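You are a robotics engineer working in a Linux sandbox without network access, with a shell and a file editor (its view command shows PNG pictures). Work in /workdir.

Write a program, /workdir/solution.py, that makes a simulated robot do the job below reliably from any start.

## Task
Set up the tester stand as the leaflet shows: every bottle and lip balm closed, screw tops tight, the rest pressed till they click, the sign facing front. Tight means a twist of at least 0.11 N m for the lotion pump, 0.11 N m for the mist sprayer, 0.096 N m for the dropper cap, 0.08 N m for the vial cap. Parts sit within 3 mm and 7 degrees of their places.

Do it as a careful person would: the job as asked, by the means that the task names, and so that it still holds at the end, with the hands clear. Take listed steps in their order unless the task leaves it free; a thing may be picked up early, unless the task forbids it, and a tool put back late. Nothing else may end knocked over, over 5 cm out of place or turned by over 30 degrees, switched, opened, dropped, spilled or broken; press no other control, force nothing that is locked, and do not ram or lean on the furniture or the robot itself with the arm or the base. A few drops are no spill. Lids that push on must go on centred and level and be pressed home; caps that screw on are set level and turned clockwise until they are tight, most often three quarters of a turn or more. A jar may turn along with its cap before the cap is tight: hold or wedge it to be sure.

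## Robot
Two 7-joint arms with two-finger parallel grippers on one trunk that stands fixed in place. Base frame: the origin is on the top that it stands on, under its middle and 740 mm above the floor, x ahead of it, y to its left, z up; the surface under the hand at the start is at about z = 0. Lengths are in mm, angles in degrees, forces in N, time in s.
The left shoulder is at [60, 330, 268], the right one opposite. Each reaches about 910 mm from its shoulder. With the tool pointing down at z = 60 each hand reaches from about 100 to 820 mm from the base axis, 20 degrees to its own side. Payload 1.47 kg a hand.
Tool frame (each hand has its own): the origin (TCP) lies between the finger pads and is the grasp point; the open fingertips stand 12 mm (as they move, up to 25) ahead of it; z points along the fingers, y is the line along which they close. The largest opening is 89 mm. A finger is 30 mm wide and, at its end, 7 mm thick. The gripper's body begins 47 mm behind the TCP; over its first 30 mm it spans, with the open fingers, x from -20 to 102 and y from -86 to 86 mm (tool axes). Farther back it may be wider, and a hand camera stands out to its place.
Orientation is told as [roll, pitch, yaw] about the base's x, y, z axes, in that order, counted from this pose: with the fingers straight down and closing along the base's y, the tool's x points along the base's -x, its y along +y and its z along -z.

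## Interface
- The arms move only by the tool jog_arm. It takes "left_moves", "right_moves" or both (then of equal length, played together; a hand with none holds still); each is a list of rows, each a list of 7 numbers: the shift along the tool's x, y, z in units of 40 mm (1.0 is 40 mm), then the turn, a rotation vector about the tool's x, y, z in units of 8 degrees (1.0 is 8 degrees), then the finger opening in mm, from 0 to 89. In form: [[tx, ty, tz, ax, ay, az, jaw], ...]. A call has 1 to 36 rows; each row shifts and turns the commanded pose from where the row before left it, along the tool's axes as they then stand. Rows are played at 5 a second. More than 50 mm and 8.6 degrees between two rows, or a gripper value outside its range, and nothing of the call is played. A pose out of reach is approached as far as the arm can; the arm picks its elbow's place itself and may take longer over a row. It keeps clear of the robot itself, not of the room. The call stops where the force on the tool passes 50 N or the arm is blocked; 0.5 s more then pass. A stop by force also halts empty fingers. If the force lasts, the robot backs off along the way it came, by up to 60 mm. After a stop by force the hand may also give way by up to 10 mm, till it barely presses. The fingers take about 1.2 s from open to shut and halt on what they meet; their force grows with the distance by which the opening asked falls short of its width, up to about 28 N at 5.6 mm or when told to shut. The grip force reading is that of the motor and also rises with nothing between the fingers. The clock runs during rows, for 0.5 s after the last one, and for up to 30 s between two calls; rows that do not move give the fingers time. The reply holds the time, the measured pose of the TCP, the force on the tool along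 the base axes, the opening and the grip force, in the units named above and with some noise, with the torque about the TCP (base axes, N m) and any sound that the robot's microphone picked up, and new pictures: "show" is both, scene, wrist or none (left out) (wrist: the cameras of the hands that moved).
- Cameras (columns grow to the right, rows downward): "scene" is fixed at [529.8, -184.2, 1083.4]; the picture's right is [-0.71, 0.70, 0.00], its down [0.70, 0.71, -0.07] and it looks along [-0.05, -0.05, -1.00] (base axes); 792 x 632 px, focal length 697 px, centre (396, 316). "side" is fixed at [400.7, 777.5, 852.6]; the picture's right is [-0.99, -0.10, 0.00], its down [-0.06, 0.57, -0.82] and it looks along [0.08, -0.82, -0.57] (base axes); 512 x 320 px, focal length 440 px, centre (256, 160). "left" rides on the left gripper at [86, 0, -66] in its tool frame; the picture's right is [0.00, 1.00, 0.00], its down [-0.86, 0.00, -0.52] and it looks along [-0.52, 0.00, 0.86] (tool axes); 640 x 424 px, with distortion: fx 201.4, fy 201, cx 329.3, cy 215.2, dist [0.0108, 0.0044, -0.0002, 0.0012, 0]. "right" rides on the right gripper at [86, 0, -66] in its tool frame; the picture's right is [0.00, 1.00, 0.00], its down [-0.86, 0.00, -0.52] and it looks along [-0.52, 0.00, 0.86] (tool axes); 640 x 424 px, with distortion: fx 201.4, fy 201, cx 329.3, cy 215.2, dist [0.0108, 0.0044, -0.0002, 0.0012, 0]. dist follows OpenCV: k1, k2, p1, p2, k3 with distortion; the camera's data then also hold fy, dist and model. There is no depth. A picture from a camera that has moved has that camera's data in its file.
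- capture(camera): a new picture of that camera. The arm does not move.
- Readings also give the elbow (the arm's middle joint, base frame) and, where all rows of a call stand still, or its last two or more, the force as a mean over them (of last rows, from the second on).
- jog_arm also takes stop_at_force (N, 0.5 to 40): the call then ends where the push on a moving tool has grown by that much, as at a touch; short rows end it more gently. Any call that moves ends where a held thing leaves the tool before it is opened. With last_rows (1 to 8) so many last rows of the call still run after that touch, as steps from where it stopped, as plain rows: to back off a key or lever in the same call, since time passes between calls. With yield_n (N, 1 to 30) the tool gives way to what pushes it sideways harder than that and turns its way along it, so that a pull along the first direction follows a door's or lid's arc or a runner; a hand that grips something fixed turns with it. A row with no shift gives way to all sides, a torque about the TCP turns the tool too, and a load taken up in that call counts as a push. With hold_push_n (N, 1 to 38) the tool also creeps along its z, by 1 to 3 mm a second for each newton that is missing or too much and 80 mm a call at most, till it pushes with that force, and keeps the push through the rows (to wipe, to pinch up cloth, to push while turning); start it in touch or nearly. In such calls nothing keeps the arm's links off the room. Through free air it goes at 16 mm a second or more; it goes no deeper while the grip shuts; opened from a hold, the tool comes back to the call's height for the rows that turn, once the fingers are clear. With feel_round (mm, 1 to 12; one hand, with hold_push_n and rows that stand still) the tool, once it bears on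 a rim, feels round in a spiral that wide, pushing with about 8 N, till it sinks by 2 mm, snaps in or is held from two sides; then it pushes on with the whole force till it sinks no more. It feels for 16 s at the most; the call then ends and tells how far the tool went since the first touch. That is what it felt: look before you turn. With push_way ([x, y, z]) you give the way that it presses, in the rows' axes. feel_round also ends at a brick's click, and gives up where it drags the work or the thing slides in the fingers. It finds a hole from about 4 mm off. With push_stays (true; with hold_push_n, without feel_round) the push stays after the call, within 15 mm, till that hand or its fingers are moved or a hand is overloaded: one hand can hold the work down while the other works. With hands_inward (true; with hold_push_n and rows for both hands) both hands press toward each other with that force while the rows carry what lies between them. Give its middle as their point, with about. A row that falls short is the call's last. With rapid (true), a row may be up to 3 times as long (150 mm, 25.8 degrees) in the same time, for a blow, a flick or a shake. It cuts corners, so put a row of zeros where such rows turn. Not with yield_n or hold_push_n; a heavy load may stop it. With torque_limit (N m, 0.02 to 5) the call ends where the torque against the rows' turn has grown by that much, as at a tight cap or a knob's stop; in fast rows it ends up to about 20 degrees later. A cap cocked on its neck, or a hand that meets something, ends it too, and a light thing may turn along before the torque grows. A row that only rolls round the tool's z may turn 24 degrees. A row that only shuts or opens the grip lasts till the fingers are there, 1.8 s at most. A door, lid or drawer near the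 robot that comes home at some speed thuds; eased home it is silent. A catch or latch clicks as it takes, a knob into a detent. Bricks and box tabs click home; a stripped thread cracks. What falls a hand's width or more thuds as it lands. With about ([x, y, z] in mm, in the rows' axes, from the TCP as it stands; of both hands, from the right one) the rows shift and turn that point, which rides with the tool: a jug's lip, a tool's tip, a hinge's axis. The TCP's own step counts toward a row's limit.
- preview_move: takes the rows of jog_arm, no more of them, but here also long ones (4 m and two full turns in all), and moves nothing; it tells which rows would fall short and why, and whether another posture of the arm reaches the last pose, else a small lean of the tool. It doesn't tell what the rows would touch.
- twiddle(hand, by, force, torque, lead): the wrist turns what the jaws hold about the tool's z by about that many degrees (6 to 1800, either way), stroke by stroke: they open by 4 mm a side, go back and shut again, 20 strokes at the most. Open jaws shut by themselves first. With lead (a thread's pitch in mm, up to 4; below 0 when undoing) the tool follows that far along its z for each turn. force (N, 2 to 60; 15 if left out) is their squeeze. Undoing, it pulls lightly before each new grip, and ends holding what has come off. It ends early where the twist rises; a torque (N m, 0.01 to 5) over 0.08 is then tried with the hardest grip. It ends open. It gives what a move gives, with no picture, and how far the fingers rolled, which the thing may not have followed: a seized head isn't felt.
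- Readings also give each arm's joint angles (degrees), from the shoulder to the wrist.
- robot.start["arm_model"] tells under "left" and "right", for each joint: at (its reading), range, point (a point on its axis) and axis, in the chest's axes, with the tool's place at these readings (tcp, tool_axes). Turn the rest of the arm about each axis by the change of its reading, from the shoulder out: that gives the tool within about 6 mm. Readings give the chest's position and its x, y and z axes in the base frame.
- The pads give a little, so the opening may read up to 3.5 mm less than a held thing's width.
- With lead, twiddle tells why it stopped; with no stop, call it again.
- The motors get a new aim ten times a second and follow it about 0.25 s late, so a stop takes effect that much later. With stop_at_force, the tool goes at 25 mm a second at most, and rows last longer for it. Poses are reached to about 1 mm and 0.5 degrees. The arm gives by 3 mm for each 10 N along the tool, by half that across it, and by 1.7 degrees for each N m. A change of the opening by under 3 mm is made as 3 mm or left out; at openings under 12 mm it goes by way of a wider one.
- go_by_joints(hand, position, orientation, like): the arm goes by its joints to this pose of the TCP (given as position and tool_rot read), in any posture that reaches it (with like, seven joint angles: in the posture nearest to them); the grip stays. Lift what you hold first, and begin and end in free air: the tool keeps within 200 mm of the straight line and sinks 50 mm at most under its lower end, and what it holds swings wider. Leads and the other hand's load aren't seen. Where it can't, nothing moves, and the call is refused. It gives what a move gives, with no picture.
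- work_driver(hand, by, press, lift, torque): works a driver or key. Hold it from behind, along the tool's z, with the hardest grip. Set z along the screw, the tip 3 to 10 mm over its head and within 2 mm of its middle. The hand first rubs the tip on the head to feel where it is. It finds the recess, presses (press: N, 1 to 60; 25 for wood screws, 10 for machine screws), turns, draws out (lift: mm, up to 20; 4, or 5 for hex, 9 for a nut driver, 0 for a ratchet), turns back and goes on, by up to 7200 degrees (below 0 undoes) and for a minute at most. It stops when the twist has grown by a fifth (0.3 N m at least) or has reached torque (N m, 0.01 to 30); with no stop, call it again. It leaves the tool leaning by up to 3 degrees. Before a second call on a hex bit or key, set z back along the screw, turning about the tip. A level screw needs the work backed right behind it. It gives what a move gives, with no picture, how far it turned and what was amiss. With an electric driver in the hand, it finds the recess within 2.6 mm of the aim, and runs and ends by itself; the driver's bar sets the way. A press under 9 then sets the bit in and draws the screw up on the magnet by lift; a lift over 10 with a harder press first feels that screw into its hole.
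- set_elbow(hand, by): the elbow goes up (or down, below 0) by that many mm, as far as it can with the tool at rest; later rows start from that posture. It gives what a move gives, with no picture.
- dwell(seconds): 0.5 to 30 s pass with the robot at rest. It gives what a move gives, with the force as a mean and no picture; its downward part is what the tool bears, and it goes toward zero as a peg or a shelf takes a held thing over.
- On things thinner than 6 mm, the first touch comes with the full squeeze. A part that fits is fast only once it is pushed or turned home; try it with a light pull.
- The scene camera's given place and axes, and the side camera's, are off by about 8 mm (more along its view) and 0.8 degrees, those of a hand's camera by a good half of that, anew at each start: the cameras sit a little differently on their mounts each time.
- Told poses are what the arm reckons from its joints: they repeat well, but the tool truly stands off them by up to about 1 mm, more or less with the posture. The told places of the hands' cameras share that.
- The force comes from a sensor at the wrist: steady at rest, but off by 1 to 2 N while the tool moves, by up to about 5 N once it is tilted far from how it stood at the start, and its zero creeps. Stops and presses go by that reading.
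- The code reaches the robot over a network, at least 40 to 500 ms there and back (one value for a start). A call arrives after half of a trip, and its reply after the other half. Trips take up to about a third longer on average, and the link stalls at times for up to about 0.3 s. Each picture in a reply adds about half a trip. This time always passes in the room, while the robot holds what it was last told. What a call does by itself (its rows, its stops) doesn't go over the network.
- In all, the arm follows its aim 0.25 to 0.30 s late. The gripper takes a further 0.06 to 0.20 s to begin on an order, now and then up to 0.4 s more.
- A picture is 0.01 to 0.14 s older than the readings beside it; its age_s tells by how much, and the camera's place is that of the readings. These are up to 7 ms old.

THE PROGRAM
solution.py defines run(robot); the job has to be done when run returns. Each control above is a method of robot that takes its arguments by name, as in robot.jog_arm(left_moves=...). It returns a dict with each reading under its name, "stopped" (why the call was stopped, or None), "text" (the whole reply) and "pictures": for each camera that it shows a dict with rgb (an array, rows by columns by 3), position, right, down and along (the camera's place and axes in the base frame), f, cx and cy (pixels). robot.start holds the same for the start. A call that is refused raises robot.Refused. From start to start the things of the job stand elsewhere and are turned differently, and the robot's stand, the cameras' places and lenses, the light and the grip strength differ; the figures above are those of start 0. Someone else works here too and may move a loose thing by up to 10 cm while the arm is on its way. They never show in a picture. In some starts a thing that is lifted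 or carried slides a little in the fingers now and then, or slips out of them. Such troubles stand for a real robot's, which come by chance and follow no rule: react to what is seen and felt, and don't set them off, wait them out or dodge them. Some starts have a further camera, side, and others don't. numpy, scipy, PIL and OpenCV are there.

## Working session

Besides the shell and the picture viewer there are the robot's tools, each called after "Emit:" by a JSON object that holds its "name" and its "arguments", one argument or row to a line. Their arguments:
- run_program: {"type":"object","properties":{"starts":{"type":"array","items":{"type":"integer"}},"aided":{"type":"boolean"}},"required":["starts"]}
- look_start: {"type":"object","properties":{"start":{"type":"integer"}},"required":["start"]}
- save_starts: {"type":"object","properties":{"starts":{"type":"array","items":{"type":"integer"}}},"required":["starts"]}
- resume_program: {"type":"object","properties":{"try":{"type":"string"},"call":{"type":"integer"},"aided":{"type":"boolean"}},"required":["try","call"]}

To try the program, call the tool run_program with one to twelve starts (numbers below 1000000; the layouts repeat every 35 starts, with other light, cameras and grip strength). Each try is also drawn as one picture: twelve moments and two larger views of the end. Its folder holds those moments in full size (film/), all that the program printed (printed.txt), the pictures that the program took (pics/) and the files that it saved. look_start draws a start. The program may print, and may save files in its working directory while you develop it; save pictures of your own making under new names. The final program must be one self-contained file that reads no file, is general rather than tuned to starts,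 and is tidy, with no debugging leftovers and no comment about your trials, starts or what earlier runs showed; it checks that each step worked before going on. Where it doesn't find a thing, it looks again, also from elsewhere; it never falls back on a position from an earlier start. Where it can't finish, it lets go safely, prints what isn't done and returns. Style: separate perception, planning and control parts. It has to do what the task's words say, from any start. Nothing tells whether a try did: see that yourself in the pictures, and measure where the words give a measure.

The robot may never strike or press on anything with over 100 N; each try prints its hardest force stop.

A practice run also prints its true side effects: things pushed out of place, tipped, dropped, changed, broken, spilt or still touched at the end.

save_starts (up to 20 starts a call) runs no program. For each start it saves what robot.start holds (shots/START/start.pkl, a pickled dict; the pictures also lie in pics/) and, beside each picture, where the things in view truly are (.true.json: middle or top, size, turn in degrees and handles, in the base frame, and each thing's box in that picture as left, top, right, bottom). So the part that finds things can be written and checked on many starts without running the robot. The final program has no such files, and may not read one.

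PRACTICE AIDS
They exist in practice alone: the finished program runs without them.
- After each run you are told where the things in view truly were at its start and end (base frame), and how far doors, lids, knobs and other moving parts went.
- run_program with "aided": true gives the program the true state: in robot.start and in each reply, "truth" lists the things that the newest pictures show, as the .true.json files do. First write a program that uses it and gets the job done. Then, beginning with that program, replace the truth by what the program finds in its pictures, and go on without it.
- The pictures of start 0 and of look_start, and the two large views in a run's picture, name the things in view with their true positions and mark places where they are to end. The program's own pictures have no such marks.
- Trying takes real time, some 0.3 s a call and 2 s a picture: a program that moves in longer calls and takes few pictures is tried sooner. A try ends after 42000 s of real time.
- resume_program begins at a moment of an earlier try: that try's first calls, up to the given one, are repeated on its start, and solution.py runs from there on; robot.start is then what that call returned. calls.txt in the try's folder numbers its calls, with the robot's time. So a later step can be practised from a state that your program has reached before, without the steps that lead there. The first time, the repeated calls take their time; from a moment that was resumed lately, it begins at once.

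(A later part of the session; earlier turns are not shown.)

```bash
cd /workdir/dev/src; cat d_vision.py d2_parts.py
```

```text
from c_things import *
# ======================================================================================================================
# PERCEPTION: pictures, what hides what, and edges
# ======================================================================================================================

LENS_SPREAD = np.array([4, 4, 6, 0.7, 0.7, 0.7, 0.7, 2, 2, 0.5])     # shift, turn, focal length %, centre, distortion %
FAINTEST_EDGE = 0.2


@dataclass
class Screens:
    """Things that block the view: boxes as (pose, low corner, high corner) and rods as (end, end, radius)."""

    boxes: list = field(default_factory=list)
    rods: list = field(default_factory=list)

    def __add__(self, other):
        return Screens(self.boxes + other.boxes, self.rods + other.rods)

    def hide(self, eye, points):
        """Which of the points cannot be seen from the eye."""
        sight = (points - eye).astype(np.float32)
        hidden = np.zeros(len(points), bool)
        for pose, low, high in self.boxes:
            start, pace = (eye - pose[:3, 3]) @ pose[:3, :3], 1 / (pose[:3, :3].T.astype(np.float32) @ sight.T + 1e-9)
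            a, b = (np.float32(corner - start)[:, None] * pace for corner in (low, high))
            hidden |= np.maximum(np.minimum(a, b).max(0), 0) < np.minimum(np.maximum(a, b).min(0), 1)
        square = np.sum(sight ** 2, 1)
        for a, b, radius in self.rods:
            axis, length = unit(b - a).astype(np.float32), np.linalg.norm(b - a)
            start = (eye - a).astype(np.float32)
            rise, level = sight @ axis + 1e-9, start @ axis
            across = start - level * axis
            flat = square - rise ** 2 + 1e-6
            closest = -(sight @ across) / flat
            half = np.sqrt(np.maximum(closest ** 2 - (across @ across - radius ** 2) / flat, 0))
            ends = -level / rise, (length - level) / rise
            hidden |= (np.maximum(np.maximum(closest - half, np.minimum(*ends)), 0)
                       < np.minimum(np.minimum(closest + half, np.maximum(*ends)), 1))
        return hidden


def hand_screens(tool, opening):
    tip, inner = fingertip(opening), opening / 2
    boxes = [(tool, (-26, -56, -140), (26, 56, -43))]
    for side in (tool, tool @ upright(np.zeros(3), 180.0)):
        boxes += [(side, (-17.5, inner - 0.7, tip - 60), (17.5, inner + 8.5, tip + 1.5)),
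                  (side, (-10, inner, tip - 45), (10, inner + 15, tip - 6)),
                  (side, (-16, inner, -90), (16, inner + 24, tip - 38)),
                  (side, (-16, inner, -90), (16, 57 + 0.42 * opening, tip - 50))]
    return Screens(boxes)


def arm_screens(arm, joints, with_hand):
    balls = np.vstack([arm.shoulder * [1, 1, 0], arm.balls(joints)[:None if with_hand else arm.WRIST_BALL]])
    return Screens(rods=[(a - 40 * unit(b - a), b + 40 * unit(b - a), 62) for a, b in zip(balls, balls[1:])])


def post_screens(world, margin):
    return Screens(rods=[(*carry(world.stand, [(x, y, 0), (x, y, top + margin)]), radius + margin)
                         for x, y, radius, _, top in POSTS])


def bench_screens(world, margin=-0.5, posts=True):
    """The stand and what stands fixed around it; by default a little smaller, so that its own edges count as seen."""
    x, y = STAND_HALF_LENGTH + margin, STAND_HALF_DEPTH + margin
    boxes = [(world.stand, (-x, -y, 0), (x, y, LOW_TOP + margin)),
             (world.stand, (-x, STAND_STEP - margin, 0), (x, y, HIGH_TOP + margin))]
    if world.leaflet is not None:
        board = world.leaflet @ make_pose(turn(0, LEAFLET_SLOPE), np.zeros(3))
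        boxes.append((board, (-LEAFLET_WIDTH / 2 - 8, -8, -12), (LEAFLET_WIDTH / 2 + 8, LEAFLET_HEIGHT + 8, 10)))
        boxes.append((world.leaflet, (-LEAFLET_WIDTH / 2 - 8, -8, -1), (LEAFLET_WIDTH / 2 + 8, 300, 3)))
    feet = [(foot, foot + UP * 20, 70) for foot in SHOULDER * [(1, 1, 0), (1, -1, 0)]]
    fixed = Screens(boxes, feet + [(np.zeros(3), UP * 800, 75)])
    return fixed + post_screens(world, margin) if posts else fixed


class View:
    """A picture with its camera. The lens holds corrections to the camera's data and is shared by its pictures.

    tool and opening tell how the hand stood, if the camera rides on one.
    """

    def __init__(self, picture, lens, screens, tool=None, opening=0.0):
        self.rgb = np.ascontiguousarray(picture["rgb"], np.uint8)
        self.lens, self.screens, self.tool, self.opening = lens, screens, tool, opening
        left, _, right = np.linalg.svd(np.transpose([picture["right"], picture["down"], picture["along"]]))
        self.told = make_pose(left @ right, picture["position"])
        self.focal = np.array([picture["f"], picture.get("fy", picture["f"])])
        self.centre = np.array([picture["cx"], picture["cy"]])
        self.distortion = np.array(picture.get("dist", np.zeros(5)), float)

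    def in_tool_frame(self):
        """The same picture, with the camera's place given in the frame of the hand that it rides on."""
        view = copy(self)
        view.told, view.screens = np.linalg.inv(self.tool) @ self.told, hand_screens(np.eye(4), self.opening)
        return view

    @property
    def eye(self):
        return carry(self.told, self.lens[:3])

    def project(self, points):
        """Pixel places of points; far outside the picture for what lies behind or beside the camera."""
        axes = self.told[:3, :3] @ cv2.Rodrigues(np.radians(self.lens[3:6]))[0]
        local = (points - self.eye.astype(points.dtype)) @ axes.astype(points.dtype)
        depth = np.maximum(local[..., 2], 1e-3)
        x, y = (local[..., 0] / depth).clip(-2.5, 2.5), (local[..., 1] / depth).clip(-2.5, 2.5)
        k1, k2, p1, p2, k3 = self.distortion.tolist()
        r = x * x + y * y
        gain = 1 + r * (k1 + float(self.lens[9]) / 100 + r * (k2 + r * k3))
        (fx, fy), (cx, cy) = (self.focal * (1 + self.lens[6] / 100)).tolist(), (self.centre + self.lens[7:9]).tolist()
        return np.stack([(x * gain + 2 * p1 * x * y + p2 * (r + 2 * x * x)) * fx + cx,
                         (y * gain + p1 * (r + 2 * y * y) + 2 * p2 * x * y) * fy + cy], -1)

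    def rays(self, pixels):
        """Directions in which the camera sees these pixels."""
        axes = self.told[:3, :3] @ cv2.Rodrigues(np.radians(self.lens[3:6]))[0]
        flat = bent = (pixels - self.centre - self.lens[7:9]) / (self.focal * (1 + self.lens[6] / 100))
        for _ in range(3):
            r = np.sum(flat ** 2, -1, keepdims=True)
            flat = bent / (1 + r * (self.distortion[0] + r * self.distortion[1]))
        return unit(flat @ axes[:, :2].T + axes[:, 2])

    def frames(self, pixels):
        rows, columns = self.rgb.shape[:2]
        return (pixels > 3).all(-1) & (pixels[..., 0] < columns - 4) & (pixels[..., 1] < rows - 4)

    def sees(self, points, screens=None):
        seen = self.frames(self.project(points))
        seen[seen] = ~(self.screens + (screens or Screens())).hide(self.eye, points[seen])
        return seen

    def tones(self):
        """Logarithms of the colours, in which light and shade only add a constant."""
        return np.log(self.rgb.astype(np.float32) + 12)


def sample(image, pixels, smooth=cv2.INTER_LINEAR):
    flat = pixels.reshape(-1, 2).astype(np.float32)
    padded = np.resize(flat, (len(flat) // 1024 + 1, 1024, 2)) if len(flat) else np.zeros((1, 1024, 2), np.float32)
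    values = cv2.remap(image, padded, None, smooth, borderMode=cv2.BORDER_REPLICATE)
    return values.reshape(-1, *image.shape[2:])[:len(flat)].reshape(pixels.shape[:-1] + image.shape[2:])


def warmth(view):
    """How much each pixel looks like bare wood, from -1 (grey or cold) to 1."""
    tones = cv2.blur(view.tones(), (3, 3))
    return np.clip((tones[..., 0] - tones[..., 2] - 0.36) / 0.12, -1, 1)


def find_edges(view, points, tangents, reach):
    """Looks across an outline, up to reach pixels each way, for the picture's edges.

    Returns for each point the pixel found, the normal of the outline there and the strength of the edge.
    """
    pixels = view.project(points)
    normals = unit(view.project(points + 0.2 * tangents) - pixels)[:, ::-1] * [-1, 1]
    offsets = np.arange(-reach - 1.0, reach + 1.01, 0.5)
    lines = pixels[:, None] + normals[:, None] * offsets[:, None]
    sideways = normals[:, None, ::-1] * [-0.8, 0.8]
    image = view.rgb.astype(np.float32)
    colours = sum(sample(image, lines + k * sideways, cv2.INTER_CUBIC) for k in (-2, -1, 0, 1, 2)) / 5
    colours = np.sqrt(np.maximum(colours, 0) + 20)
    slope, offsets = np.linalg.norm(colours[:, 2:] - colours[:, :-2], axis=2), offsets[1:-1]
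    peaks = (slope[:, 1:-1] >= slope[:, :-2]) & (slope[:, 1:-1] > slope[:, 2:])
    score = peaks * np.sqrt(slope[:, 1:-1]) * np.exp(-0.5 * (offsets[1:-1] / reach) ** 2)
    rows, best = np.arange(len(points)), score.argmax(1) + 1
    before, peak, after = (slope[rows, best + k] for k in (-1, 0, 1))
    shift = offsets[best] + 0.25 * (before - after) / np.minimum(before - 2 * peak + after, -1e-6)
    return pixels + normals * shift[:, None], normals, peak * (score.max(1) > 0)


def match_edges(view, pose, points, tangents, reach, faintest):
    """Pairs the points of an outline, given in the frame of a pose, with the edges that the view shows near them."""
    pixels, normals, strength = find_edges(view, carry(pose, points), tangents @ pose[:3, :3].T, reach)
    clear = strength > faintest
    return view, points[clear], pixels[clear], normals[clear]


def misfit(matches, pose):
    """By how many pixels the matched outline misses its edges at that pose."""
    return np.concatenate([np.zeros(0)] + [np.sum((view.project(carry(pose, points)) - pixels) * normals, 1)
                                           for view, points, pixels, normals in matches])


def circle_outline(centre, radius, count):
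    spokes = ring(1.0, 0.0, count)
    return centre + radius * spokes, np.cross(UP, spokes)


def line_outline(a, b, spacing):
    a, b = np.array(a, float), np.array(b, float)
    count = max(int(np.linalg.norm(b - a) / spacing), 2)
    share = (np.arange(count)[:, None] + 0.7) / (count + 0.4)
    return a + share * (b - a), np.tile(unit(b - a), (count, 1))


def rectangle_outline(x0, x1, y0, y1, z, spacing):
    corners = [(x0, y0, z), (x1, y0, z), (x1, y1, z), (x0, y1, z)]
    return joined([line_outline(corners[i - 1], corners[i], spacing) for i in range(4)])


def joined(outlines):
    return tuple(np.concatenate(part) for part in zip(*outlines))


def settle(residuals, start, scale, priors, rounds=3):
    """Robust least squares by Gauss-Newton steps. Returns the values found and their information matrix.

    residuals(x) are distances in pixels; those well beyond scale count little. priors(x) are plain residuals.
    """
    x = np.array(start, float)
    for _ in range(rounds):
        errors = residuals(x)
        weights = 1 / (1 + (errors / scale) ** 2) / scale

        def stacked(at):
            return np.r_[residuals(at) * weights, priors(at)]

        here = np.r_[errors * weights, priors(x)]
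        jacobian = np.transpose([(stacked(x + step) - here) / 1e-3 for step in np.eye(len(x)) * 1e-3])
        information = jacobian.T @ jacobian
        x -= np.linalg.solve(information + 1e-9 * np.eye(len(x)), jacobian.T @ here)
    return x, information


# ======================================================================================================================
# PERCEPTION: the stand, the cameras' own errors and the leaflet
# ======================================================================================================================


def spot_stand(views):
    """The stand's rough pose, from the pattern of wooden stand, grey mat and wooden bench."""
    cell = 6.0
    ground = sheet(-402, 1302, -1200, 600, MAT_TOP, cell)
    total, count = np.zeros(len(ground), np.float32), np.full(len(ground), 0.3, np.float32)
    for view in views:
        seen = view.sees(ground) & (np.linalg.norm(ground - view.eye, axis=1) < 3 * view.eye[2])
        total[seen] += sample(warmth(view), view.project(ground[seen]))
        count += seen
    ground = ground.reshape(-1, len(np.unique(ground[:, 0])), 3)
    wood = np.pad((total / count).reshape(ground.shape[:2]), 75)
    grid = sheet(-450, 450, -450, 450, 0, cell).reshape(151, 151, 3)

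    def match(heading):
        local = grid @ turn(2, heading)
        beyond_mat = outside(local, MAT)
        on_stand = (np.abs(local[..., :2]) < (STAND_HALF_LENGTH, STAND_HALF_DEPTH)).all(-1)
        pattern = np.select([on_stand, beyond_mat < 0, beyond_mat < 45], [2.0, -1.0, 1.5], 0.0).astype(np.float32)
        _, score, _, (column, row) = cv2.minMaxLoc(cv2.matchTemplate(wood, pattern, cv2.TM_CCORR))
        return score / np.abs(pattern).sum(), heading, ground[row, column] * [1, 1, 0]

    rough = max(map(match, np.arange(0.0, 360, 5)), key=lambda found: found[0])[1]
    score, heading, origin = max(map(match, rough + np.arange(-4, 4.1, 0.5)), key=lambda found: found[0])
    return upright(origin, heading) if score > 0.25 else None


@lru_cache(maxsize=None)
def stand_outline():
    """Points and tangents on the sharp edges of stand and mat, in the stand's frame."""
    x, y = STAND_HALF_LENGTH, STAND_HALF_DEPTH
    edges = [rectangle_outline(*MAT, MAT_TOP, 14), rectangle_outline(-x, x, STAND_STEP, y, HIGH_TOP, 7),
             rectangle_outline(-x, x, -y, STAND_STEP, LOW_TOP, 7),
             rectangle_outline(-SLOT_HALF_LENGTH, SLOT_HALF_LENGTH, SLOT_ROW - SLOT_HALF_WIDTH,
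                               SLOT_ROW + SLOT_HALF_WIDTH, HIGH_TOP, 7)]
    for name, radius in HOLES.items():
        across, row, _ = KINDS[name].home
        edges.append(circle_outline((across, row, HIGH_TOP if row > STAND_STEP else LOW_TOP), radius, 20))
        if row < STAND_STEP:
            edges.append(rectangle_outline(across - 14.1, across + 14.1, -71.6, -61.4, LOW_TOP, 4))
    edges += [circle_outline((across, row, top), bore, 12) for across, row, _, bore, top in POSTS[2:]]
    return joined(edges)


@lru_cache(maxsize=None)
def finger_outline():
    """Points and tangents, in the tool frame, on the outline that the wide open fingers show to the hand's camera."""
    tip = fingertip(WIDEST)
    lines = [((16, 51.3, tip - 17), (16, 51.3, tip - 3)), ((-16, 45.25, tip - 33), (-16, 45.25, tip - 6)),
             ((-9, 45.05, tip), (10, 45.05, tip)), ((16, 47.5, tip - 1.8), (16, 50.8, tip - 1.8))]
    return joined([line_outline(*np.array(line) * [1, side, 1], np.linalg.norm(np.subtract(*line)) / 6.1)
                   for line in lines for side in (-1, 1)])


def moved(pose, change):
    """A pose after a shift (x, y, z) and a turn about the vertical."""
    return make_pose(turn(2, change[3]) @ pose[:3, :3], pose[:3, 3] + change[:3])


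def fit_stand(views, stand, screens, spread=(3, 3, 0.7, 0.5), reaches=(2.5, 1.5), lenses=()):
    """Fits the stand's pose, and the given lenses in place, to the edges in the pictures.

    Where the fingers are wide open, their outline ties the lenses to the hands.
    Returns the pose and the share of the stand's edges in view that lie where it puts them.
    """
    points, tangents = stand_outline()
    spreads = np.concatenate([spread, *[LENS_SPREAD for _ in lenses]])
    x = np.concatenate([np.zeros(4), *lenses])
    finger_views = [view.in_tool_frame() for view in views if lenses and view.opening > WIDEST - 1]

    def adopt(values):
        for i, lens in enumerate(lenses):
            lens[:] = values[4:].reshape(len(lenses), -1)[i]
        return moved(stand, values[:4])

    def residuals(values):
        pose = adopt(values)
        return np.concatenate([misfit(matches, pose), misfit(fingers, np.eye(4))])

    for reach in reaches:
        pose, matches, looked = adopt(x), [], 0
        placed, hidden = carry(pose, points), screens + bench_screens(World(pose))
        for view in views:
            seen = view.sees(placed, hidden) & (np.linalg.norm(placed - view.eye, axis=1) < 480)
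            matches.append(match_edges(view, pose, points[seen], tangents[seen], reach, 0.3))
            looked += seen.sum()
        fingers = [match_edges(view, np.eye(4), *finger_outline(), reach, 1.0) for view in finger_views if reach < 5]
        x, _ = settle(residuals, x, 0.3 * reach, lambda values: 3 * values / spreads)
    return adopt(x), np.sum(np.abs(misfit(matches, adopt(x))) < 0.7) / max(looked, 40)


def find_board(views, maps, stand, width, height, slope, start, searches):
    """The pose (the middle of its lower edge) of a board that is low in the maps and has high values around it.

    Its lower edge counts if it leans, else its upper edge. searches: (spans, spacings, step across the edge), from
    coarse to fine, for its place along the stand's x and y and its heading.
    """
    half, level, low, high = (width / 2, 0, 0, 150) if slope < 90 else (width / 2, height, 55, height)
    edges = [((-half, level), (half, level), (0, -1 if level else 1)),
             ((-half, low), (-half, high), (1, 0)), ((half, low), (half, high), (-1, 0))]
    rims = [line_outline((*a, 3), (*b, 3), width / 30)[0] for a, b, _ in edges]
    inward = np.vstack([np.tile((*way, 0), (len(rim), 1)) for rim, (_, _, way) in zip(rims, edges)])

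    def scores(poses, step):
        total = np.zeros(len(poses))
        for sign in (1, -1):
            points = carry(poses.astype(np.float32), (np.vstack(rims) + sign * step * inward) @ turn(0, slope).T)
            for view, values in zip(views, maps):
                seen = view.sees(points.reshape(-1, 3)).reshape(points.shape[:2])
                total -= sign * (sample(values, view.project(points)) * seen).sum(1)
        return total

    best, rest = np.array([*start, 0.0]), UP * MAT_TOP * (slope == 90)
    for spans, spacings, step in searches:
        tries = best + np.stack(np.meshgrid(*[steps(-a, a, b) for a, b in zip(spans, spacings)]), -1).reshape(-1, 3)
        score = scores(stand @ upright(tries * [1, 1, 0] + rest, tries[:, 2]), step)
        best = tries[score.argmax()]
    return stand @ upright(best * [1, 1, 0] + rest, best[2]) if score.max() > 25 else None


def find_leaflet(views, stand):
    """The leaflet's pose, from where its pale sheet hides the wooden bench; None if it is not seen."""
    return find_board(views, [warmth(view) for view in views], stand, LEAFLET_WIDTH, LEAFLET_HEIGHT, LEAFLET_SLOPE,
                      (0, 230), [((200, 100, 21), (16, 8, 3), 9), ((16, 8, 3), (2, 2, 0.75), 3)])


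def find_sign(views, stand):
    """The pose of the sign where it stands behind the stand, from its pink face; None if it is not seen."""
    not_pink = [np.clip((0.03 - cv2.blur(view.tones(), (3, 3)) @ np.float32([1, -2, 1])) / 0.05, -1, 1) for view in views]
    return find_board(views, not_pink, stand, KINDS["sign"].length, KINDS["sign"].height, 90, (0, 150),
                      [((110, 72, 40), (11, 8, 8), 8), ((11, 8, 8), (2, 2, 1.5), 3)])
from d_vision import *
# ======================================================================================================================
# PERCEPTION: the exact pose of a part, from its edges
# ======================================================================================================================


def part_screens(kind, pose, shrink=0.0):
    if kind.length:
        return Screens([(pose, (-kind.length / 2 + shrink, -kind.width / 2 + shrink, shrink),
                         (kind.length / 2 - shrink, kind.width / 2 - shrink, kind.height - shrink))])
    return Screens(rods=[(*carry(pose, [UP * (z0 + shrink), UP * (z1 - shrink)]), min(r0, r1) - shrink)
                         for (z0, r0), (z1, r1) in zip(kind.profile, kind.profile[1:]) if z1 - z0 > 1.5])


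def part_outline(kind, pose, eye, spacing):
    """Points and tangents, in the part's frame, on the edges that it shows to a camera at eye."""
    eye = carry(np.linalg.inv(pose), eye)
    if kind.length:
        half, face = kind.length / 2, np.sign(eye[1]) * kind.width / 2
        sides = [line_outline((x, face, 14), (x, face, kind.height), 3 * spacing) for x in (-half, half)]
        ends = [line_outline((x, -1, kind.height), (x, 1, kind.height), spacing / 3) for x in (-half, half)]
        return joined([*sides, *ends, rectangle_outline(-half, half, -face, face, kind.height, 3 * spacing)])
    edges = [circle_outline(UP * z, radius, int(2 * np.pi * radius / spacing) + 4) for z, radius in kind.rims]
    for (z0, r0), (z1, r1) in zip(kind.profile, kind.profile[1:]):
        cosine = (r0 + (r1 - r0) * (eye[2] - z0) / (z1 - z0)) / np.hypot(*eye[:2]) if z1 - z0 > 2 else 1
        if abs(cosine) < 0.98:
            spokes = direction(azimuth(eye) + np.degrees(np.arccos(cosine)) * np.array([-1, 1]))
            edges += [line_outline(spoke * r0 + UP * z0, spoke * r1 + UP * z1, spacing) for spoke in spokes]
    points, tangents = joined(edges)
    shown = ~part_screens(kind, np.eye(4), 0.3).hide(eye, points)
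    return points[shown], tangents[shown]


def nudged(kind, pose, change):
    """A part's pose after a shift and a turn (a rotation vector in degrees) about its middle, along its own axes."""
    middle = UP * kind.middle
    axes = cv2.Rodrigues(np.radians(change[3:]))[0]
    return pose @ make_pose(axes, middle + change[:3] - axes @ middle)


@dataclass
class Fit:
    pose: np.ndarray
    share: float                                 # of the edges in view that lie where the pose puts them
    count: int                                   # of edge points in view
    doubt: float                                 # standard error of the part's middle, mm


def fit_part(views, kind, pose, screens, spread, reaches=(3.0, 2.0, 1.3)):
    """Fits a part's pose to the edges in the pictures. Spread tells how far it may be off, along its own axes."""
    x, information = np.zeros(6), np.diag(1 / np.square(spread))

    def residuals(change):
        return misfit(matches, nudged(kind, pose, change))

    for reach in reaches:
        now, matches, looked = nudged(kind, pose, x), [], 0
        for view in views:
            pixel = np.linalg.norm(view.eye - carry(now, UP * kind.middle)) / view.focal[0]
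            points, tangents = part_outline(kind, now, view.eye, 2 * pixel)
            seen = view.sees(carry(now, points), screens)
            matches.append(match_edges(view, now, points[seen], tangents[seen], reach, FAINTEST_EDGE))
            looked += seen.sum()
        x, information = settle(residuals, x, 0.4 * reach, lambda change: 2 * change / spread, rounds=2)
    doubt = 2 * np.sqrt(np.linalg.eigvalsh(np.linalg.inv(information)[:3, :3])[-1])
    return Fit(nudged(kind, pose, x), np.sum(np.abs(residuals(x)) < 0.7) / max(looked, 1), looked, doubt)


def best_fit(views, kind, pose, screens, spread, changes):
    """Fits a part from several changes of a pose, and returns the fit that most edges agree with."""
    fits = [fit_part(views, kind, nudged(kind, pose, np.array(change, float)), screens, spread) for change in changes]
    return max(fits, key=lambda fit: fit.share)


def world_screens(world, *without):
    """Everything on the bench but the named parts."""
    return sum((part_screens(KINDS[name], pose) for name, pose in world.others(*without)), bench_screens(world))
```

```bash
cd /workdir/dev/src; cat d3_search.py d4_judge.py; cat ../rl.py
```

```text
from d2_parts import *
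# ======================================================================================================================
# PERCEPTION: finding parts by their colours
# ======================================================================================================================

# Brightness and its spread; red and blue; their spread along and across that hue. See shades().
PAINTS = {"white": (0.2, 0.26, 0.05, -0.02, 0.024, 0.016), "clear": (0.16, 0.13, 0.005, -0.003, 0.022, 0.015),
          "silver": (-0.05, 0.34, 0.05, -0.005, 0.05, 0.035), "black": (-0.95, 0.3, 0.045, 0.01, 0.04, 0.035),
          "gold": (-0.2, 0.36, 0.24, -0.41, 0.14, 0.04), "amber": (-0.8, 0.28, 0.42, -0.22, 0.17, 0.08),
          "teal": (-0.33, 0.26, -0.48, 0.03, 0.13, 0.03), "blue": (-0.88, 0.28, -0.11, 0.45, 0.14, 0.045),
          "pink": (-0.38, 0.24, 0.48, -0.05, 0.09, 0.035), "yellow": (-0.12, 0.22, 0.19, -0.72, 0.18, 0.04),
          "green": (-0.16, 0.22, -0.15, -0.54, 0.13, 0.04), "purple": (-0.54, 0.3, 0.29, 0.39, 0.12, 0.045)}
SLANTS = 6                                       # directions of edges that are told apart
LAYERS = [*PAINTS, *["edge"] * SLANTS, "in view"]
EDGE = LAYERS.index("edge")
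INSIDE, AROUND = 80, 36
GREYS = ("white", "clear", "silver")
SEE_THROUGH = {"clear": 0.12, "silver": 0.1, "amber": 0.6}           # the share of the ground's hue that a paint takes on
# The same for the mat, the bench and the robot's mat.
GROUNDS = np.float32([(0.0, 0.035, 0.002, 0.0, 0.012, 0.012), (0.0, 0.05, 0.24, -0.31, 0.04, 0.02),
                      (-0.39, 0.05, 0.01, 0.03, 0.018, 0.018)])


def bell(values, middle, spread):
    return np.exp(-0.5 * np.minimum(((values - middle) / spread) ** 2, 60)) / (2.507 * spread)


def hue_density(colours, red, blue, lengthwise, across):
    c, s = unit([red, blue]).tolist()
    return (bell(colours[1] * c + colours[2] * s, red * c + blue * s, lengthwise)
            * bell(colours[2] * c - colours[1] * s, 0.0, across))


def edge_frame(slant):
    """For a small square of pixels, their distances along and across an edge in one of the SLANTS directions."""
    return np.tensordot(turn(2, -180 * slant / SLANTS)[:2, :2], np.indices((17, 17))[::-1] - 8, 1)


def edge_filter(slant):
    """Gives the height of a sharp step in that direction, and nothing for an even slope."""
    lengthwise, across = edge_frame(slant)
    narrow, wide = (across * bell(across, 0, width) * bell(lengthwise, 0, 2.0) for width in (1.0, 2.8))
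    kernel = narrow / np.sum(narrow * across) - wide / np.sum(wide * across)
    return np.float32(kernel / np.sum(kernel * np.clip(across / 2.5, -0.5, 0.5)))


def backdrop(view, world):
    """What each pixel would show without the parts.

    Returns how far (mm) it lies outside each of the GROUNDS, whether it shows a post, and whether anything else.
    """
    rows, columns = view.rgb.shape[:2]
    rays = view.rays(np.stack(np.meshgrid(np.arange(0.5, columns, 2), np.arange(0.5, rows, 2)), -1)).reshape(-1, 3)
    on_mat, on_bench = (view.eye + rays * ((view.eye[2] - z) / np.maximum(-rays[:, 2], 0.1))[:, None]
                        for z in world.stand[2, 3] + np.array([MAT_TOP, 0]))
    local = np.linalg.inv(world.stand)
    off_mat = outside(carry(local, on_mat), MAT)
    off_robot_mat = outside(on_bench @ world.stand[:3, :3], ROBOT_MAT)
    covered = ((view.screens + bench_screens(world, 1.5, posts=False)).hide(view.eye, on_mat)
               | (outside(carry(local, on_mat), MAT_PRINT) < 0) | (outside(carry(local, on_bench), BENCH) > -3))
    layers = (off_mat, -np.minimum(off_mat, off_robot_mat), off_robot_mat,
              post_screens(world, 1.0).hide(view.eye, on_mat), covered)
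    layers = np.stack([cv2.resize(np.float32(a).reshape(rows // 2, -1), (columns, rows)) for a in layers])
    return layers[:3], layers[3] > 0.2, layers[4] > 0.2


def shades(view, ground, bare):
    """Each pixel's colour as (brightness, red, blue) in logarithms, and that of the ground around it.

    Brightness counts from that of the mat in the same light, and red and blue from the mat's grey, so that neither
    shadows nor the camera's colour cast matter. ground tells which of the GROUNDS lies behind a pixel, and bare whether
    nothing known covers it.
    """
    red, green, blue = np.log(cv2.GaussianBlur(view.rgb, (3, 3), 0.7).astype(np.float32) + 12).transpose(2, 0, 1)
    own, plain = np.stack([green, red - green, blue - green]), GROUNDS[:, [0, 2, 3]][ground].transpose(2, 0, 1)
    sampled = bare & (ground == 0) if np.sum(bare & (ground == 0)) > 2000 else bare
    own[1:] -= np.median((own - plain)[1:, sampled], axis=1)[:, None, None]
    light = (own - plain).transpose(1, 2, 0)
    usable = np.float32(bare & (np.hypot(light[..., 1], light[..., 2]) < 0.04 + 0.06 * (ground > 0)))[..., None]
    window = int(np.clip(30 * view.focal[0] / view.eye[2], 10, 50)) * 2 + 1
    spread = cv2.blur(cv2.blur(np.dstack([light * usable, usable]), (window, window)), (window, window))
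    filled = np.where(usable, light, spread[..., :3] / (spread[..., 3:] + 1e-4))
    offset, scale = np.float32([3.2, -0.25, -0.25]), np.float32([100, 500, 500])
    light = cv2.medianBlur(((filled - offset) * scale + 0.5).clip(0, 255).astype(np.uint8), window) / scale + offset
    own[0] -= light[..., 0]
    return own, light[..., 1:].transpose(2, 0, 1)


@lru_cache(maxsize=None)
def sprite(kind, standing):
    """What a part shows from directions 0, 10 ... 180 degrees off its axis, the eye being on the side of its x.

    Returns, for each direction, points counted from its middle, their layers of evidence and the area shown. The points
    are INSIDE ones on its face, then AROUND ones on its outline and as many just beyond it. Of a clear cover that stands
    on end only the closed end catches the light.
    """
    skin = kind.skin(0.6)
    if kind.clear and standing:
        skin = skin[skin[:, 2] > kind.height - 0.1]
    levels, names = zip(*kind.paints)
    paint = np.array([LAYERS.index(name) for name in names])[np.searchsorted(levels, skin[:, 2] - 1e-6)]
    if names == ("silver",):
        paint[(skin[:, 2] == kind.mouth[0]) & (np.hypot(*skin[:, :2].T) < kind.mouth[1])] = LAYERS.index("black")
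    points, layers, areas = [], [], []
    for slant in range(0, 181, 10):
        local = (skin - UP * kind.middle) @ turn(1, slant)
        order = np.argsort(-local[:, 2])
        shown = order[np.unique(np.round(local[order, :2]) @ [1000, 1], return_index=True)[1]]
        shape = np.zeros((200, 200), np.uint8)
        shape[tuple(np.round(local[shown, 1::-1] + 100).astype(int).T)] = 1
        chosen = [evenly(shown, INSIDE)]
        flat = [local[chosen[0], :2]]
        for size in (1, 7):
            grown = cv2.dilate(shape, cv2.getStructuringElement(cv2.MORPH_ELLIPSE, (size, size)))
            contours, _ = cv2.findContours(grown, cv2.RETR_EXTERNAL, cv2.CHAIN_APPROX_NONE)
            flat.append(evenly(np.vstack(contours)[:, 0], AROUND) - 100.0)
            chosen.append(shown[np.linalg.norm(flat[-1][:, None] - local[shown, :2], axis=2).argmin(1)])
        points.append(np.c_[np.vstack(flat), local[np.concatenate(chosen), 2]] @ turn(1, slant).T)
        layers.append(np.r_[paint[chosen[0]], [EDGE] * AROUND, paint[chosen[2]]])
        areas.append(len(shown))
    return np.float32(points), np.array(layers), np.float32(areas)


def evenly(items, count):
    return items[((np.arange(count) + 0.5) * len(items) / count).astype(int)]


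class Evidence:
    """For each paint, how much likelier each pixel of a view shows it than the bare bench: log odds, in tenths."""

    def __init__(self, view, world):
        self.view = view
        off_grounds, post, covered = backdrop(view, world)
        ground = off_grounds.argmin(0)
        own, tint = shades(view, ground, ~covered & ~post)
        hues, bare = own - np.concatenate([0 * tint[:1], tint]), 1.0
        for off, (level, spread, *hue) in zip(off_grounds, GROUNDS.tolist()):
            shaded = bell(own[0], level - 0.15, 0.2) * (own[0] < level)
            bare += (off < 6) * (0.8 * bell(own[0], level, spread) + 0.25 * shaded) * hue_density(hues, *hue)
        self.odds = np.full((len(LAYERS), *ground.shape), 10, np.int8)
        plain = GROUNDS[:, [0, 2, 3]][ground].transpose(2, 0, 1)
        for layer, (name, paint) in zip(self.odds, PAINTS.items()):
            pure, at_edge = (bell(c[0], *paint[:2]) * hue_density(c - SEE_THROUGH.get(name, 0) * plain, *paint[2:])
                             for c in (own, own + 0.7 * (own - plain)))
            layer[:] = 10 * np.log((0.8 * pure + 0.5 * at_edge) / bare + 0.06)
            layer[post] = 0 if name in GREYS else np.maximum(layer[post], 0)
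        for slant, layer in enumerate(self.odds[EDGE:-1]):
            step = np.sqrt(sum(cv2.filter2D(channel, -1, edge_filter(slant)) ** 2 for channel in own))
            grain = [np.median(step[::4, ::4][(ground == k)[::4, ::4]]) if np.any(ground[::4, ::4] == k) else 0
                     for k in range(len(GROUNDS))]
            crest = step / cv2.dilate(step + 1e-6, np.uint8(np.abs(edge_frame(slant)[0, 5:-5, 5:-5]) < 0.6))
            layer[:] = np.clip(20 * np.log(step / (2.4 * np.float32(grain)[ground] + 0.012) + 0.1), -15, 25)
            layer[:] = np.minimum(layer, np.clip(90 * (crest - 0.62), -5, 25))
        self.odds[EDGE:-1, cv2.dilate(np.uint8(post), np.ones((3, 3))) > 0] = 0
        covered[[0, -1]] = covered[:, [0, -1]] = True
        self.odds[:, covered] = 0

    def look_up(self, layers, pixels):
        _, rows, columns = self.odds.shape
        pixels = (pixels + 0.5).astype(np.int32)
        return self.odds[layers, pixels[..., 1].clip(0, rows - 1), pixels[..., 0].clip(0, columns - 1)]

    def weight(self, points):
        return np.minimum((250 / np.linalg.norm(points - self.view.eye, axis=-1)) ** 2, 2)

    def explain(self, kind, pose):
        """Takes the pixels that a part covers out of the search."""
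        if kind.length:
            pieces = [box(-kind.length / 2 - 4, kind.length / 2 + 4, -7, 7, 0, kind.height + 4, 30)]
        else:
            pieces = [np.vstack([ring(r0 + 1.5, z0 - 1.5, 12), ring(r1 + 1.5, z1 + 1.5, 12)])
                      for (z0, r0), (z1, r1) in zip(kind.profile, kind.profile[1:])]
        covered = np.zeros(self.odds.shape[1:], np.uint8)
        for piece in pieces:
            pixels = self.view.project(carry(pose, piece))
            if self.view.frames(pixels).any():
                cv2.fillConvexPoly(covered, cv2.convexHull((pixels + 0.5).astype(np.int32)), 1)
        self.odds[:, covered > 0] = 0

    def support(self, kind, middles, axes, in_view=False):
        """Log odds times area for parts at these middles and axes; or, with in_view, just the area that can be seen."""
        points, layers, areas = sprite(kind, bool(abs(axes[0, 2]) > 0.95))
        toward = unit(self.view.eye - middles)
        cosine = np.sum(toward * axes, -1, keepdims=True)
        row = np.round(np.degrees(np.arccos(cosine[:, 0].clip(-1, 1))) / 10).astype(int)
        side = unit(toward - cosine * axes + [1e-4, 2e-4, 0])
        frame = np.stack([side, np.cross(axes, side), axes], 1).astype(np.float32)
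        pixels, layers = self.view.project(np.float32(middles[:, None]) + points[row] @ frame), layers[row]
        rim = pixels[:, INSIDE:-AROUND]
        slants = azimuth(np.roll(rim, 1, 1) - np.roll(rim, -1, 1)) * SLANTS / 180
        layers[:, INSIDE:-AROUND] += np.round(slants).astype(int) % SLANTS
        odds = self.look_up(-1 if in_view else layers, pixels)
        odds[:, -AROUND:] = np.maximum(odds[:, -AROUND:], 0)
        face, outline, spill = (part.mean(1) / 10 for part in np.split(odds, [INSIDE, INSIDE + AROUND], axis=1))
        colour, doubt = face - spill, np.maximum(face - spill - 2 * np.maximum(outline, 0), 0)
        mean = face if in_view else colour - 0.7 * doubt + 1.3 * outline
        return mean * areas[row] * self.weight(middles)


@dataclass
class Sighting:
    kind: Kind
    middle: np.ndarray
    axis: np.ndarray
    score: float
    area: float

    @property
    def pose(self):
        return along(self.middle - self.axis * self.kind.middle, self.axis)

    def overlaps(self, other):
        """Whether the two would have to fill the same space."""
        cores = [carry(s.pose, [UP * z for z in steps(min(6, s.kind.middle), s.kind.height - 6, 4)]) for s in (self, other)]
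        radii = [np.interp(steps(min(6, s.kind.middle), s.kind.height - 6, 4), *np.transpose(s.kind.profile))
                 for s in (self, other)]
        return (np.linalg.norm(cores[0][:, None] - cores[1], axis=2) < 0.7 * (radii[0][:, None] + radii[1])).any()

    @property
    def worth(self):
        """Its rank among rivals: by score and cleanness, and lower for a squat part on its side, which is rare."""
        rare = self.kind.height < self.kind.width and abs(self.axis[2]) < 0.95
        return self.score * abs(self.score) / max(self.area, 1) * (0.5 if rare else 1)

    @property
    def in_view(self):
        return self.area > 0.35 * sprite(self.kind, abs(self.axis[2]) > 0.95)[2].min()

    @property
    def plausible(self):
        """Whether enough of it was seen, and that clearly enough, to believe in it."""
        return self.in_view and self.score > 0.6 * self.area


class Search:
    """Looks for parts in several views of one region, the surest first; what one part explains, no other may claim."""

    CELL = 2.5

    def __init__(self, views, world, known, centre=None, radius=np.inf):
        self.world, self.evidence = world, [Evidence(view, world) for view in views]
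        for name, pose in known:
            self.explain(KINDS[name], pose)
        x0, x1, y0, y1 = BENCH
        if centre is not None:
            x, y, _ = carry(np.linalg.inv(world.stand), centre)
            x0, x1, y0, y1 = x - radius, x + radius, y - radius, y + radius
        grid = sheet(x0, x1, y0, y1, 0, self.CELL)
        self.grid = carry(world.stand, grid).reshape(len(np.unique(grid[:, 1])), -1, 3).astype(np.float32)
        self.grid[..., 2] = world.ground(self.grid)

    def explain(self, kind, pose):
        for evidence in self.evidence:
            evidence.explain(kind, pose)

    def support(self, kind, middles, axes, in_view=False):
        middles, axes = (a.reshape(-1, 3) for a in np.broadcast_arrays(middles, axes))
        return sum(evidence.support(kind, middles, axes, in_view) for evidence in self.evidence)

    def sighting(self, kind, middle, axis):
        return Sighting(kind, middle, axis, *[self.support(kind, middle, axis, in_view)[0] for in_view in (False, True)])

    def blots(self, paint, height, size, round_top=False):
        """The few spots on the ground above which, at that height, a patch of paint of about that size shows best."""
        points = self.grid + np.float32(UP * height)

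        face = outline = 0
        for evidence in self.evidence:
            pixels, weight = evidence.view.project(points), np.float32(evidence.weight(points))
< truncated lines 270-277 >
...0)) + outline
        peaks = np.flatnonzero((total == cv2.dilate(total, np.ones((9, 9)))) & (total != 0))
        return self.grid.reshape(-1, 3)[peaks[np.argsort(-total.ravel()[peaks])[:8]]].astype(float)

    def guesses(self, kind):
        """Rough (middle, axis) pairs, for all the ways in which the part can rest."""
        radius, tries = max(r for _, r in kind.profile), []
        headings = direction(np.arange(0.0, 360, 12))
        for (low, _), (high, paint) in zip([(0, ""), *kind.paints], kind.paints):
            size = 2 * np.interp(steps(low + 0.2, high, 2), *np.transpose(kind.profile)).max()
            if high - low > 10 and size > 9:
                slides = (kind.middle - steps(low + size / 3, max(high - size / 3, low + size / 3), 4))[:, None, None]
                tries += [(spot + UP * radius + slides * headings, headings) for spot in self.blots(paint, radius, size)]
        paint = next(name for level, name in kind.paints if level >= kind.middle)
        ends = [(kind.middle, UP)] * kind.stands + [(kind.height - kind.middle, -UP)] * (paint in GREYS[1:])
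        for height, axis in ends:
            showing = height + axis[2] * (kind.height - kind.middle) * kind.clear
            tries += [(spot + sheet(-4, 4, -4, 4, height, 2), axis)
                      for spot in self.blots(paint, showing, kind.width, kind.clear)]
        if kind.profile[0][1] < 5.5:
            tries += [(carry(self.world.stand, (x, y, MAT_TOP + 3 + kind.middle)), UP) for x, y, *_ in POSTS[:4]]
        found = []
        for middles, axes in tries:
            middles, axes = (a.reshape(-1, 3) for a in np.broadcast_arrays(middles, axes))
            score = self.support(kind, middles, axes)
            found.append((score.max(), middles[score.argmax()], axes[score.argmax()]))
        return [guess[1:] for guess in sorted(found, key=lambda guess: -guess[0])[:7] if guess[0] > 0]

    def climb(self, kind, middle, axis):
        """Improves a guess by small steps. A lying part may also be raised or pitched a little, at a price."""
        lying = abs(axis[2]) < 0.95
        x = np.r_[middle, azimuth(axis), 90 - angle_between(axis, UP)]
        level = np.r_[self.world.ground(middle) + max(r for _, r in kind.profile), 0] if lying else x[[2, 4]]
        moves = np.diag([1, 1, 0.7, 140 / kind.height, 100 / kind.height])[[0, 1, 2, 3, 4] if lying else [0, 1]]
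        moves = np.vstack([0 * moves[:1], moves, -moves])
        for size in (3.0, 1.5, 0.75):
            for _ in range(6):
                tried = x + size * moves
                score = self.support(kind, tried[:, :3], direction(tried[:, 3], tried[:, 4]))
                best = np.argmax(score - np.abs(score) * (np.abs(tried[:, [2, 4]] - level) @ [0.008, 0.002]))
                x = tried[best]
                if best == 0:
                    break
        return self.sighting(kind, x[:3], direction(x[3], x[4]))

    def sightings(self, kind):
        guesses = self.guesses(kind)
        if kind.name in self.world.parts:
            guesses.append((self.world.middle(kind.name), self.world.parts[kind.name][:3, 2]))
        found = [self.climb(kind, *guess) for guess in guesses]
        lying = [s for s in found if abs(s.axis[2]) < 0.95 and kind.height < 70]
        return found + [self.climb(kind, s.middle + s.axis * (kind.height - 2 * kind.middle), -s.axis) for s in lying]

    def find(self, names):
        """The sightings of as many of these parts as can be seen."""
        found = {}
        while len(found) < len(names):
            hopefuls = [s for name in names if name not in found for s in self.sightings(KINDS[name]) if s.plausible]
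            sure = []
            for hopeful in share_out(hopefuls):
                now = self.sighting(hopeful.kind, hopeful.middle, hopeful.axis)
                if now.plausible and now.score > 0.75 * hopeful.score:
                    sure.append(now)
                    self.explain(now.kind, now.pose)
            if not sure:
                break
            found.update({s.kind.name: s for s in sure})
        return found


def share_out(sightings):
    """At most one sighting for each part and each spot, chosen so that they score most together; the best first."""
    spots, names, table = [], sorted({s.kind.name for s in sightings}), {}
    for s in sorted(sightings, key=lambda s: -s.worth):
        spot = next((i for i, first in enumerate(spots) if first.overlaps(s)), len(spots))
        spots += [s] * (spot == len(spots))
        table.setdefault((names.index(s.kind.name), spot), s)
    worth = np.zeros((len(names), len(spots)))
    for place, s in table.items():
        worth[place] = s.worth
    chosen = [table[place] for place in zip(*linear_sum_assignment(worth, maximize=True)) if place in table]
    return sorted(chosen, key=lambda s: -s.worth)
from d3_search import *
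# ======================================================================================================================
# PERCEPTION: keeping track of the parts
# ======================================================================================================================

# How far a pose may be off, along and about the part's own axes; the x of a lying part is upright.
STANDING_SPREAD = np.array([3, 3, 0.4, 0.4, 0.4, 0.1])
LYING_SPREAD = np.array([0.4, 3, 3, 6, 0.8, 0.1])
PROPPED_SPREAD = np.array([2, 3, 3, 6, 6, 0.1])
SIGN_SPREAD = np.array([3, 3, 0.4, 1.5, 0.3, 2])
SEATED_SPREAD = np.array([1.5, 1.5, 0.4, 0.7, 0.7, 0.1])
TAKEN_STANDING_SPREAD = np.array([0.8, 0.5, 0.3, 0.5, 0.4, 0.3])
TAKEN_LYING_SPREAD = np.array([0.3, 0.5, 1.0, 0.5, 1.0, 0.3])
CARRIED_SPREAD = np.array([0.25, 0.3, 1.5, 0.3, 0.3, 0.3])
SLIPPED_SPREAD = np.array([2, 0.5, 3, 0.5, 4, 0.3])


def is_lying(pose):
    return abs(pose[2, 2]) < 0.95


def spread_of(kind, pose):
    return SIGN_SPREAD if kind.length else LYING_SPREAD if is_lying(pose) else STANDING_SPREAD


def flipped(kind, pose):
    """The pose of a part that fills the same space the other way round."""
    return along(carry(pose, UP * kind.height), -pose[:3, 2])


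def shade_of_end(views, kind, pose, screens):
    """How bright the end face at a part's foot looks beside its side; None if no view shows that end."""
    found = []
    face = carry(pose, np.vstack([ring(radius, 0, 10) for radius in (2, 4.5)]))
    for view in views:
        if angle_between(view.eye - pose[:3, 3], -pose[:3, 2]) < 72 and view.sees(face, screens).mean() > 0.7:
            side = view.project(carry(pose, kind.skin(3)))
            green = view.tones()[..., 1]
            found.append(np.median(sample(green, view.project(face))) - np.percentile(sample(green, side), 70))
    return np.mean(found) if found else None


def mouth_to_foot(views, kind, pose, screens):
    """The pose of a shiny cap, turned round if need be so that its foot is the end that shows a dark bore."""
    poses = [pose, flipped(kind, pose)]
    tones = [shade_of_end(views, kind, each, screens) for each in poses]
    return poses[int(np.argmin([-0.55 if tone is None else tone for tone in tones]))]


def fit_lying(views, world, kind, pose, screens):
    """Fits a lying part: on one of its flanks, unless the edges say clearly that it is propped up by something."""
    middle, heading = carry(pose, UP * kind.middle), azimuth(pose[:3, 2])
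    short, fits = kind.height < 35, []
    for slant, height in kind.flanks:
        if short or abs(slant - angle_between(pose[:3, 2], UP)) < 25:
            axis = direction(heading, 90 - slant)
            flat = along(np.r_[middle[:2], world.ground(middle) + height] - axis * kind.middle, axis)
            fits.append(best_fit(views, kind, flat, screens, LYING_SPREAD, [(0, 0, z, 0, 0, 0) for z in (0, -2, 2)]))
    pitches = [(0, 0, 0, 0, angle, 0) for angle in ((0, -20, 20) if short else (0,))]
    propped = best_fit(views, kind, pose, screens, PROPPED_SPREAD, pitches)
    return max(*fits, replace(propped, share=propped.share - 0.12), key=lambda fit: fit.share) if fits else propped


def exact_pose(views, world, sighting):
    """A sighted part's pose from its edges, with the question settled which end is which."""
    kind, pose = sighting.kind, sighting.pose
    screens = world_screens(world, kind.name)
    if not is_lying(pose):
        return fit_part(views, kind, pose, screens, STANDING_SPREAD).pose
    fit = fit_lying(views, world, kind, pose, screens)
    if kind.clear:
        reverse = kind.name in world.parts and world.parts[kind.name][:3, 2] @ fit.pose[:3, 2] < 0
        return flipped(kind, fit.pose) if reverse else fit.pose
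    if kind.paints[0][1] == "silver":
        return mouth_to_foot(views, kind, fit.pose, screens)
    if kind.height < 35:
        fit = max(fit, fit_lying(views, world, kind, flipped(kind, pose), screens), key=lambda each: each.share)
    return fit.pose


def take_stock(views, world, wanted=(), centre=None, radius=np.inf):
    """Brings the poses of the loose parts up to date, and searches afresh for the wanted ones and the missing ones."""
    loose = [name for name in KINDS if name not in world.seated and name != "sign"]
    search = Search(views, world, world.others(*loose), centre, radius)
    found, unsure = {}, [name for name in loose if name in world.parts and name not in wanted]
    for _ in range(2):
        for name in unsure:
            sighting = search.climb(KINDS[name], world.middle(name), world.parts[name][:3, 2])
            if sighting.plausible:
                found[name] = sighting
                search.explain(sighting.kind, sighting.pose)
        unsure = [name for name in unsure if name not in found]
    for name in unsure:
        there = search.sighting(KINDS[name], world.middle(name), world.parts[name][:3, 2])
        if there.area > 2 * sprite(there.kind, False)[2].min() and there.score < 0:
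            world.missing.add(name)
    moved_away = {name: sighting for name, sighting in found.items() if sighting.score > 1.5 * sighting.area
                  and np.linalg.norm(sighting.middle - world.middle(name)) > 5}
    fresh = search.find([name for name in loose if name in (*wanted, *world.missing) and name not in found])
    fresh = {name: s for name, s in fresh.items() if name in wanted or s.score > 1.5 * s.area}
    world.missing = (world.missing | set(wanted)) - {*found, *fresh}
    world.parts.update({name: sighting.pose for name, sighting in fresh.items() if name not in world.parts})
    for name, sighting in {**moved_away, **fresh}.items():
        world.parts[name] = exact_pose(views, world, sighting)


def sign_pose(views, world, pose):
    """The sign's pose from its edges, or None if it is not about where it was thought to be."""
    fit = best_fit(views, KINDS["sign"], pose, world_screens(world, "sign"), SIGN_SPREAD,
                   [(0, y, 0, 0, 0, 0) for y in (0, -2.5, 2.5)])
    return fit.pose if fit.share > 0.4 else None


def between_jaws(kind, local):
    """How a part, given in the tool frame, lies once the jaws have centred it."""
    middle, axis = carry(local, UP * kind.middle) * [1, 0, 1], unit(local[:3, 2] * [1, 0, 1])
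    across = np.array([0, np.sign(local[1, 1]) if kind.length else 1.0, 0])
    return make_pose(np.c_[np.cross(across, axis), across, axis], middle - axis * kind.middle)


def fit_hold(views, kind, hold, spread):
    """Fits a held part's pose to views in the tool frame. If it is clearly not as thought, it has slid or swung."""
    fit = fit_part(views, kind, hold, Screens(), spread)
    if fit.share < 0.6:
        swing = min(10.0, 500 / max(kind.height, kind.length))
        slips = [(x, 0, z, 0, lean, 0) for x in (-4, 0, 4) for z in (-8, -4, 0, 4, 8) for lean in (-swing, 0, swing)]
        rival = best_fit(views, kind, hold, Screens(), SLIPPED_SPREAD, slips)
        fit = rival if rival.share > fit.share + 0.25 else fit
    return fit


def top_is_closed(views, kind, pose):
    """How much more an upright clear cover's top catches the light than its foot, as its closed end does."""
    gains = []
    for view in views:
        green, discs = view.tones()[..., 1], []
        for level in (kind.height, 0.0):
            points = carry(pose, np.vstack([ring(share * kind.width / 2, level, 16) for share in (0.3, 0.55, 0.75)]))
            discs.append(sample(green, view.project(points[view.sees(points)])))
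        if min(map(len, discs)) > 12:
            gains.append(np.median(discs[0]) - np.median(discs[1]))
    return np.mean(gains) if gains else 0.0


def fit_seated(views, world, name):
    """Fits the pose of a part in the stand, together with what it sits on."""
    names, raised = [name], 0.0 if name in world.closed else KINDS[name].travel
    while KINDS[names[-1]].on:
        names.append(KINDS[names[-1]].on)
    fit = fit_part(views, stack(name, raised), world.parts[name], world_screens(world, *names), SEATED_SPREAD)
    return replace(fit, pose=make_pose(world.stand[:3, :3], fit.pose[:3, 3]) if KINDS[name].length == 0 else fit.pose)
"""Development only: views of a full run, with the log."""
from harness import *
from i_job import *
from mont import mont
from ds import draw,arms
def toolof(r,h='right'): return make_pose(Rotation.from_euler("xyz",r[h+'_tool_rot'],degrees=True).as_matrix()@tool_axes(180.,0.),r[h+'_position'])
class Run:
    def __init__(s,run,keep=None):
        import glob
        s.dir=sorted(glob.glob(f'/workdir/runs/{run}*'))[0];s.lens={c:np.zeros(10) for c in('left','right','scene','side')};s.P={}
        fh=open(s.dir+'/pics.pkl','rb');files=sorted(glob.glob(s.dir+'/pics/*.png'),key=lambda x:int(x.split('/')[-1].split('_')[0]));by={};s.states={}
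        for x in files: by.setdefault(x.split('_')[-1][:-4],[]).append(x)
        while True:
            try: e=pickle.load(fh)
            except EOFError: break
            if e[0]=='pic' and by.get(e[2]):
                _,n,c,p,r=e;p.update(n=n,name=c,reading=r,file=by[c].pop(0))
                if n: s.P[n]=p
            if e[0]=='state': s.states[e[1]]=e[2]
        s.log=open(s.dir+'/out.txt').read().split('\n');s.ns=sorted(s.P)
    def view(s,n):
        p=dict(s.P[n]);p['rgb']=cv2.imread(p['file'])[:,:,::-1].copy();r=p['reading'];sc=Screens();name=p['name']
        for h,a in arms.items():
            sc+=arm_screens(a,np.array(r[h+'_joint angles']),h!=name)
            if h==name: sc+=hand_screens(toolof(r,h),r[h+'_grip_width'])
        v=View(p,s.lens[name],sc,toolof(r,name) if name in arms else None,r[name+'_grip_width'] if name in arms else 0);v.n=n;v.name=name;v.reading=r
        if name in arms: v.tool=toolof(r,name);v.width=r[name+'_grip_width']
        return v
    def before(s,word,count=1):
        """[(log line, picture numbers just before it)]"""
        out=[];pics=[]
        for l in s.log:
            m=re.match(r'#(\d+) pic',l)
            if m: pics.append(int(m.group(1)))
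            elif l.startswith(word): out.append((l,pics[-count:]))
        return out
```

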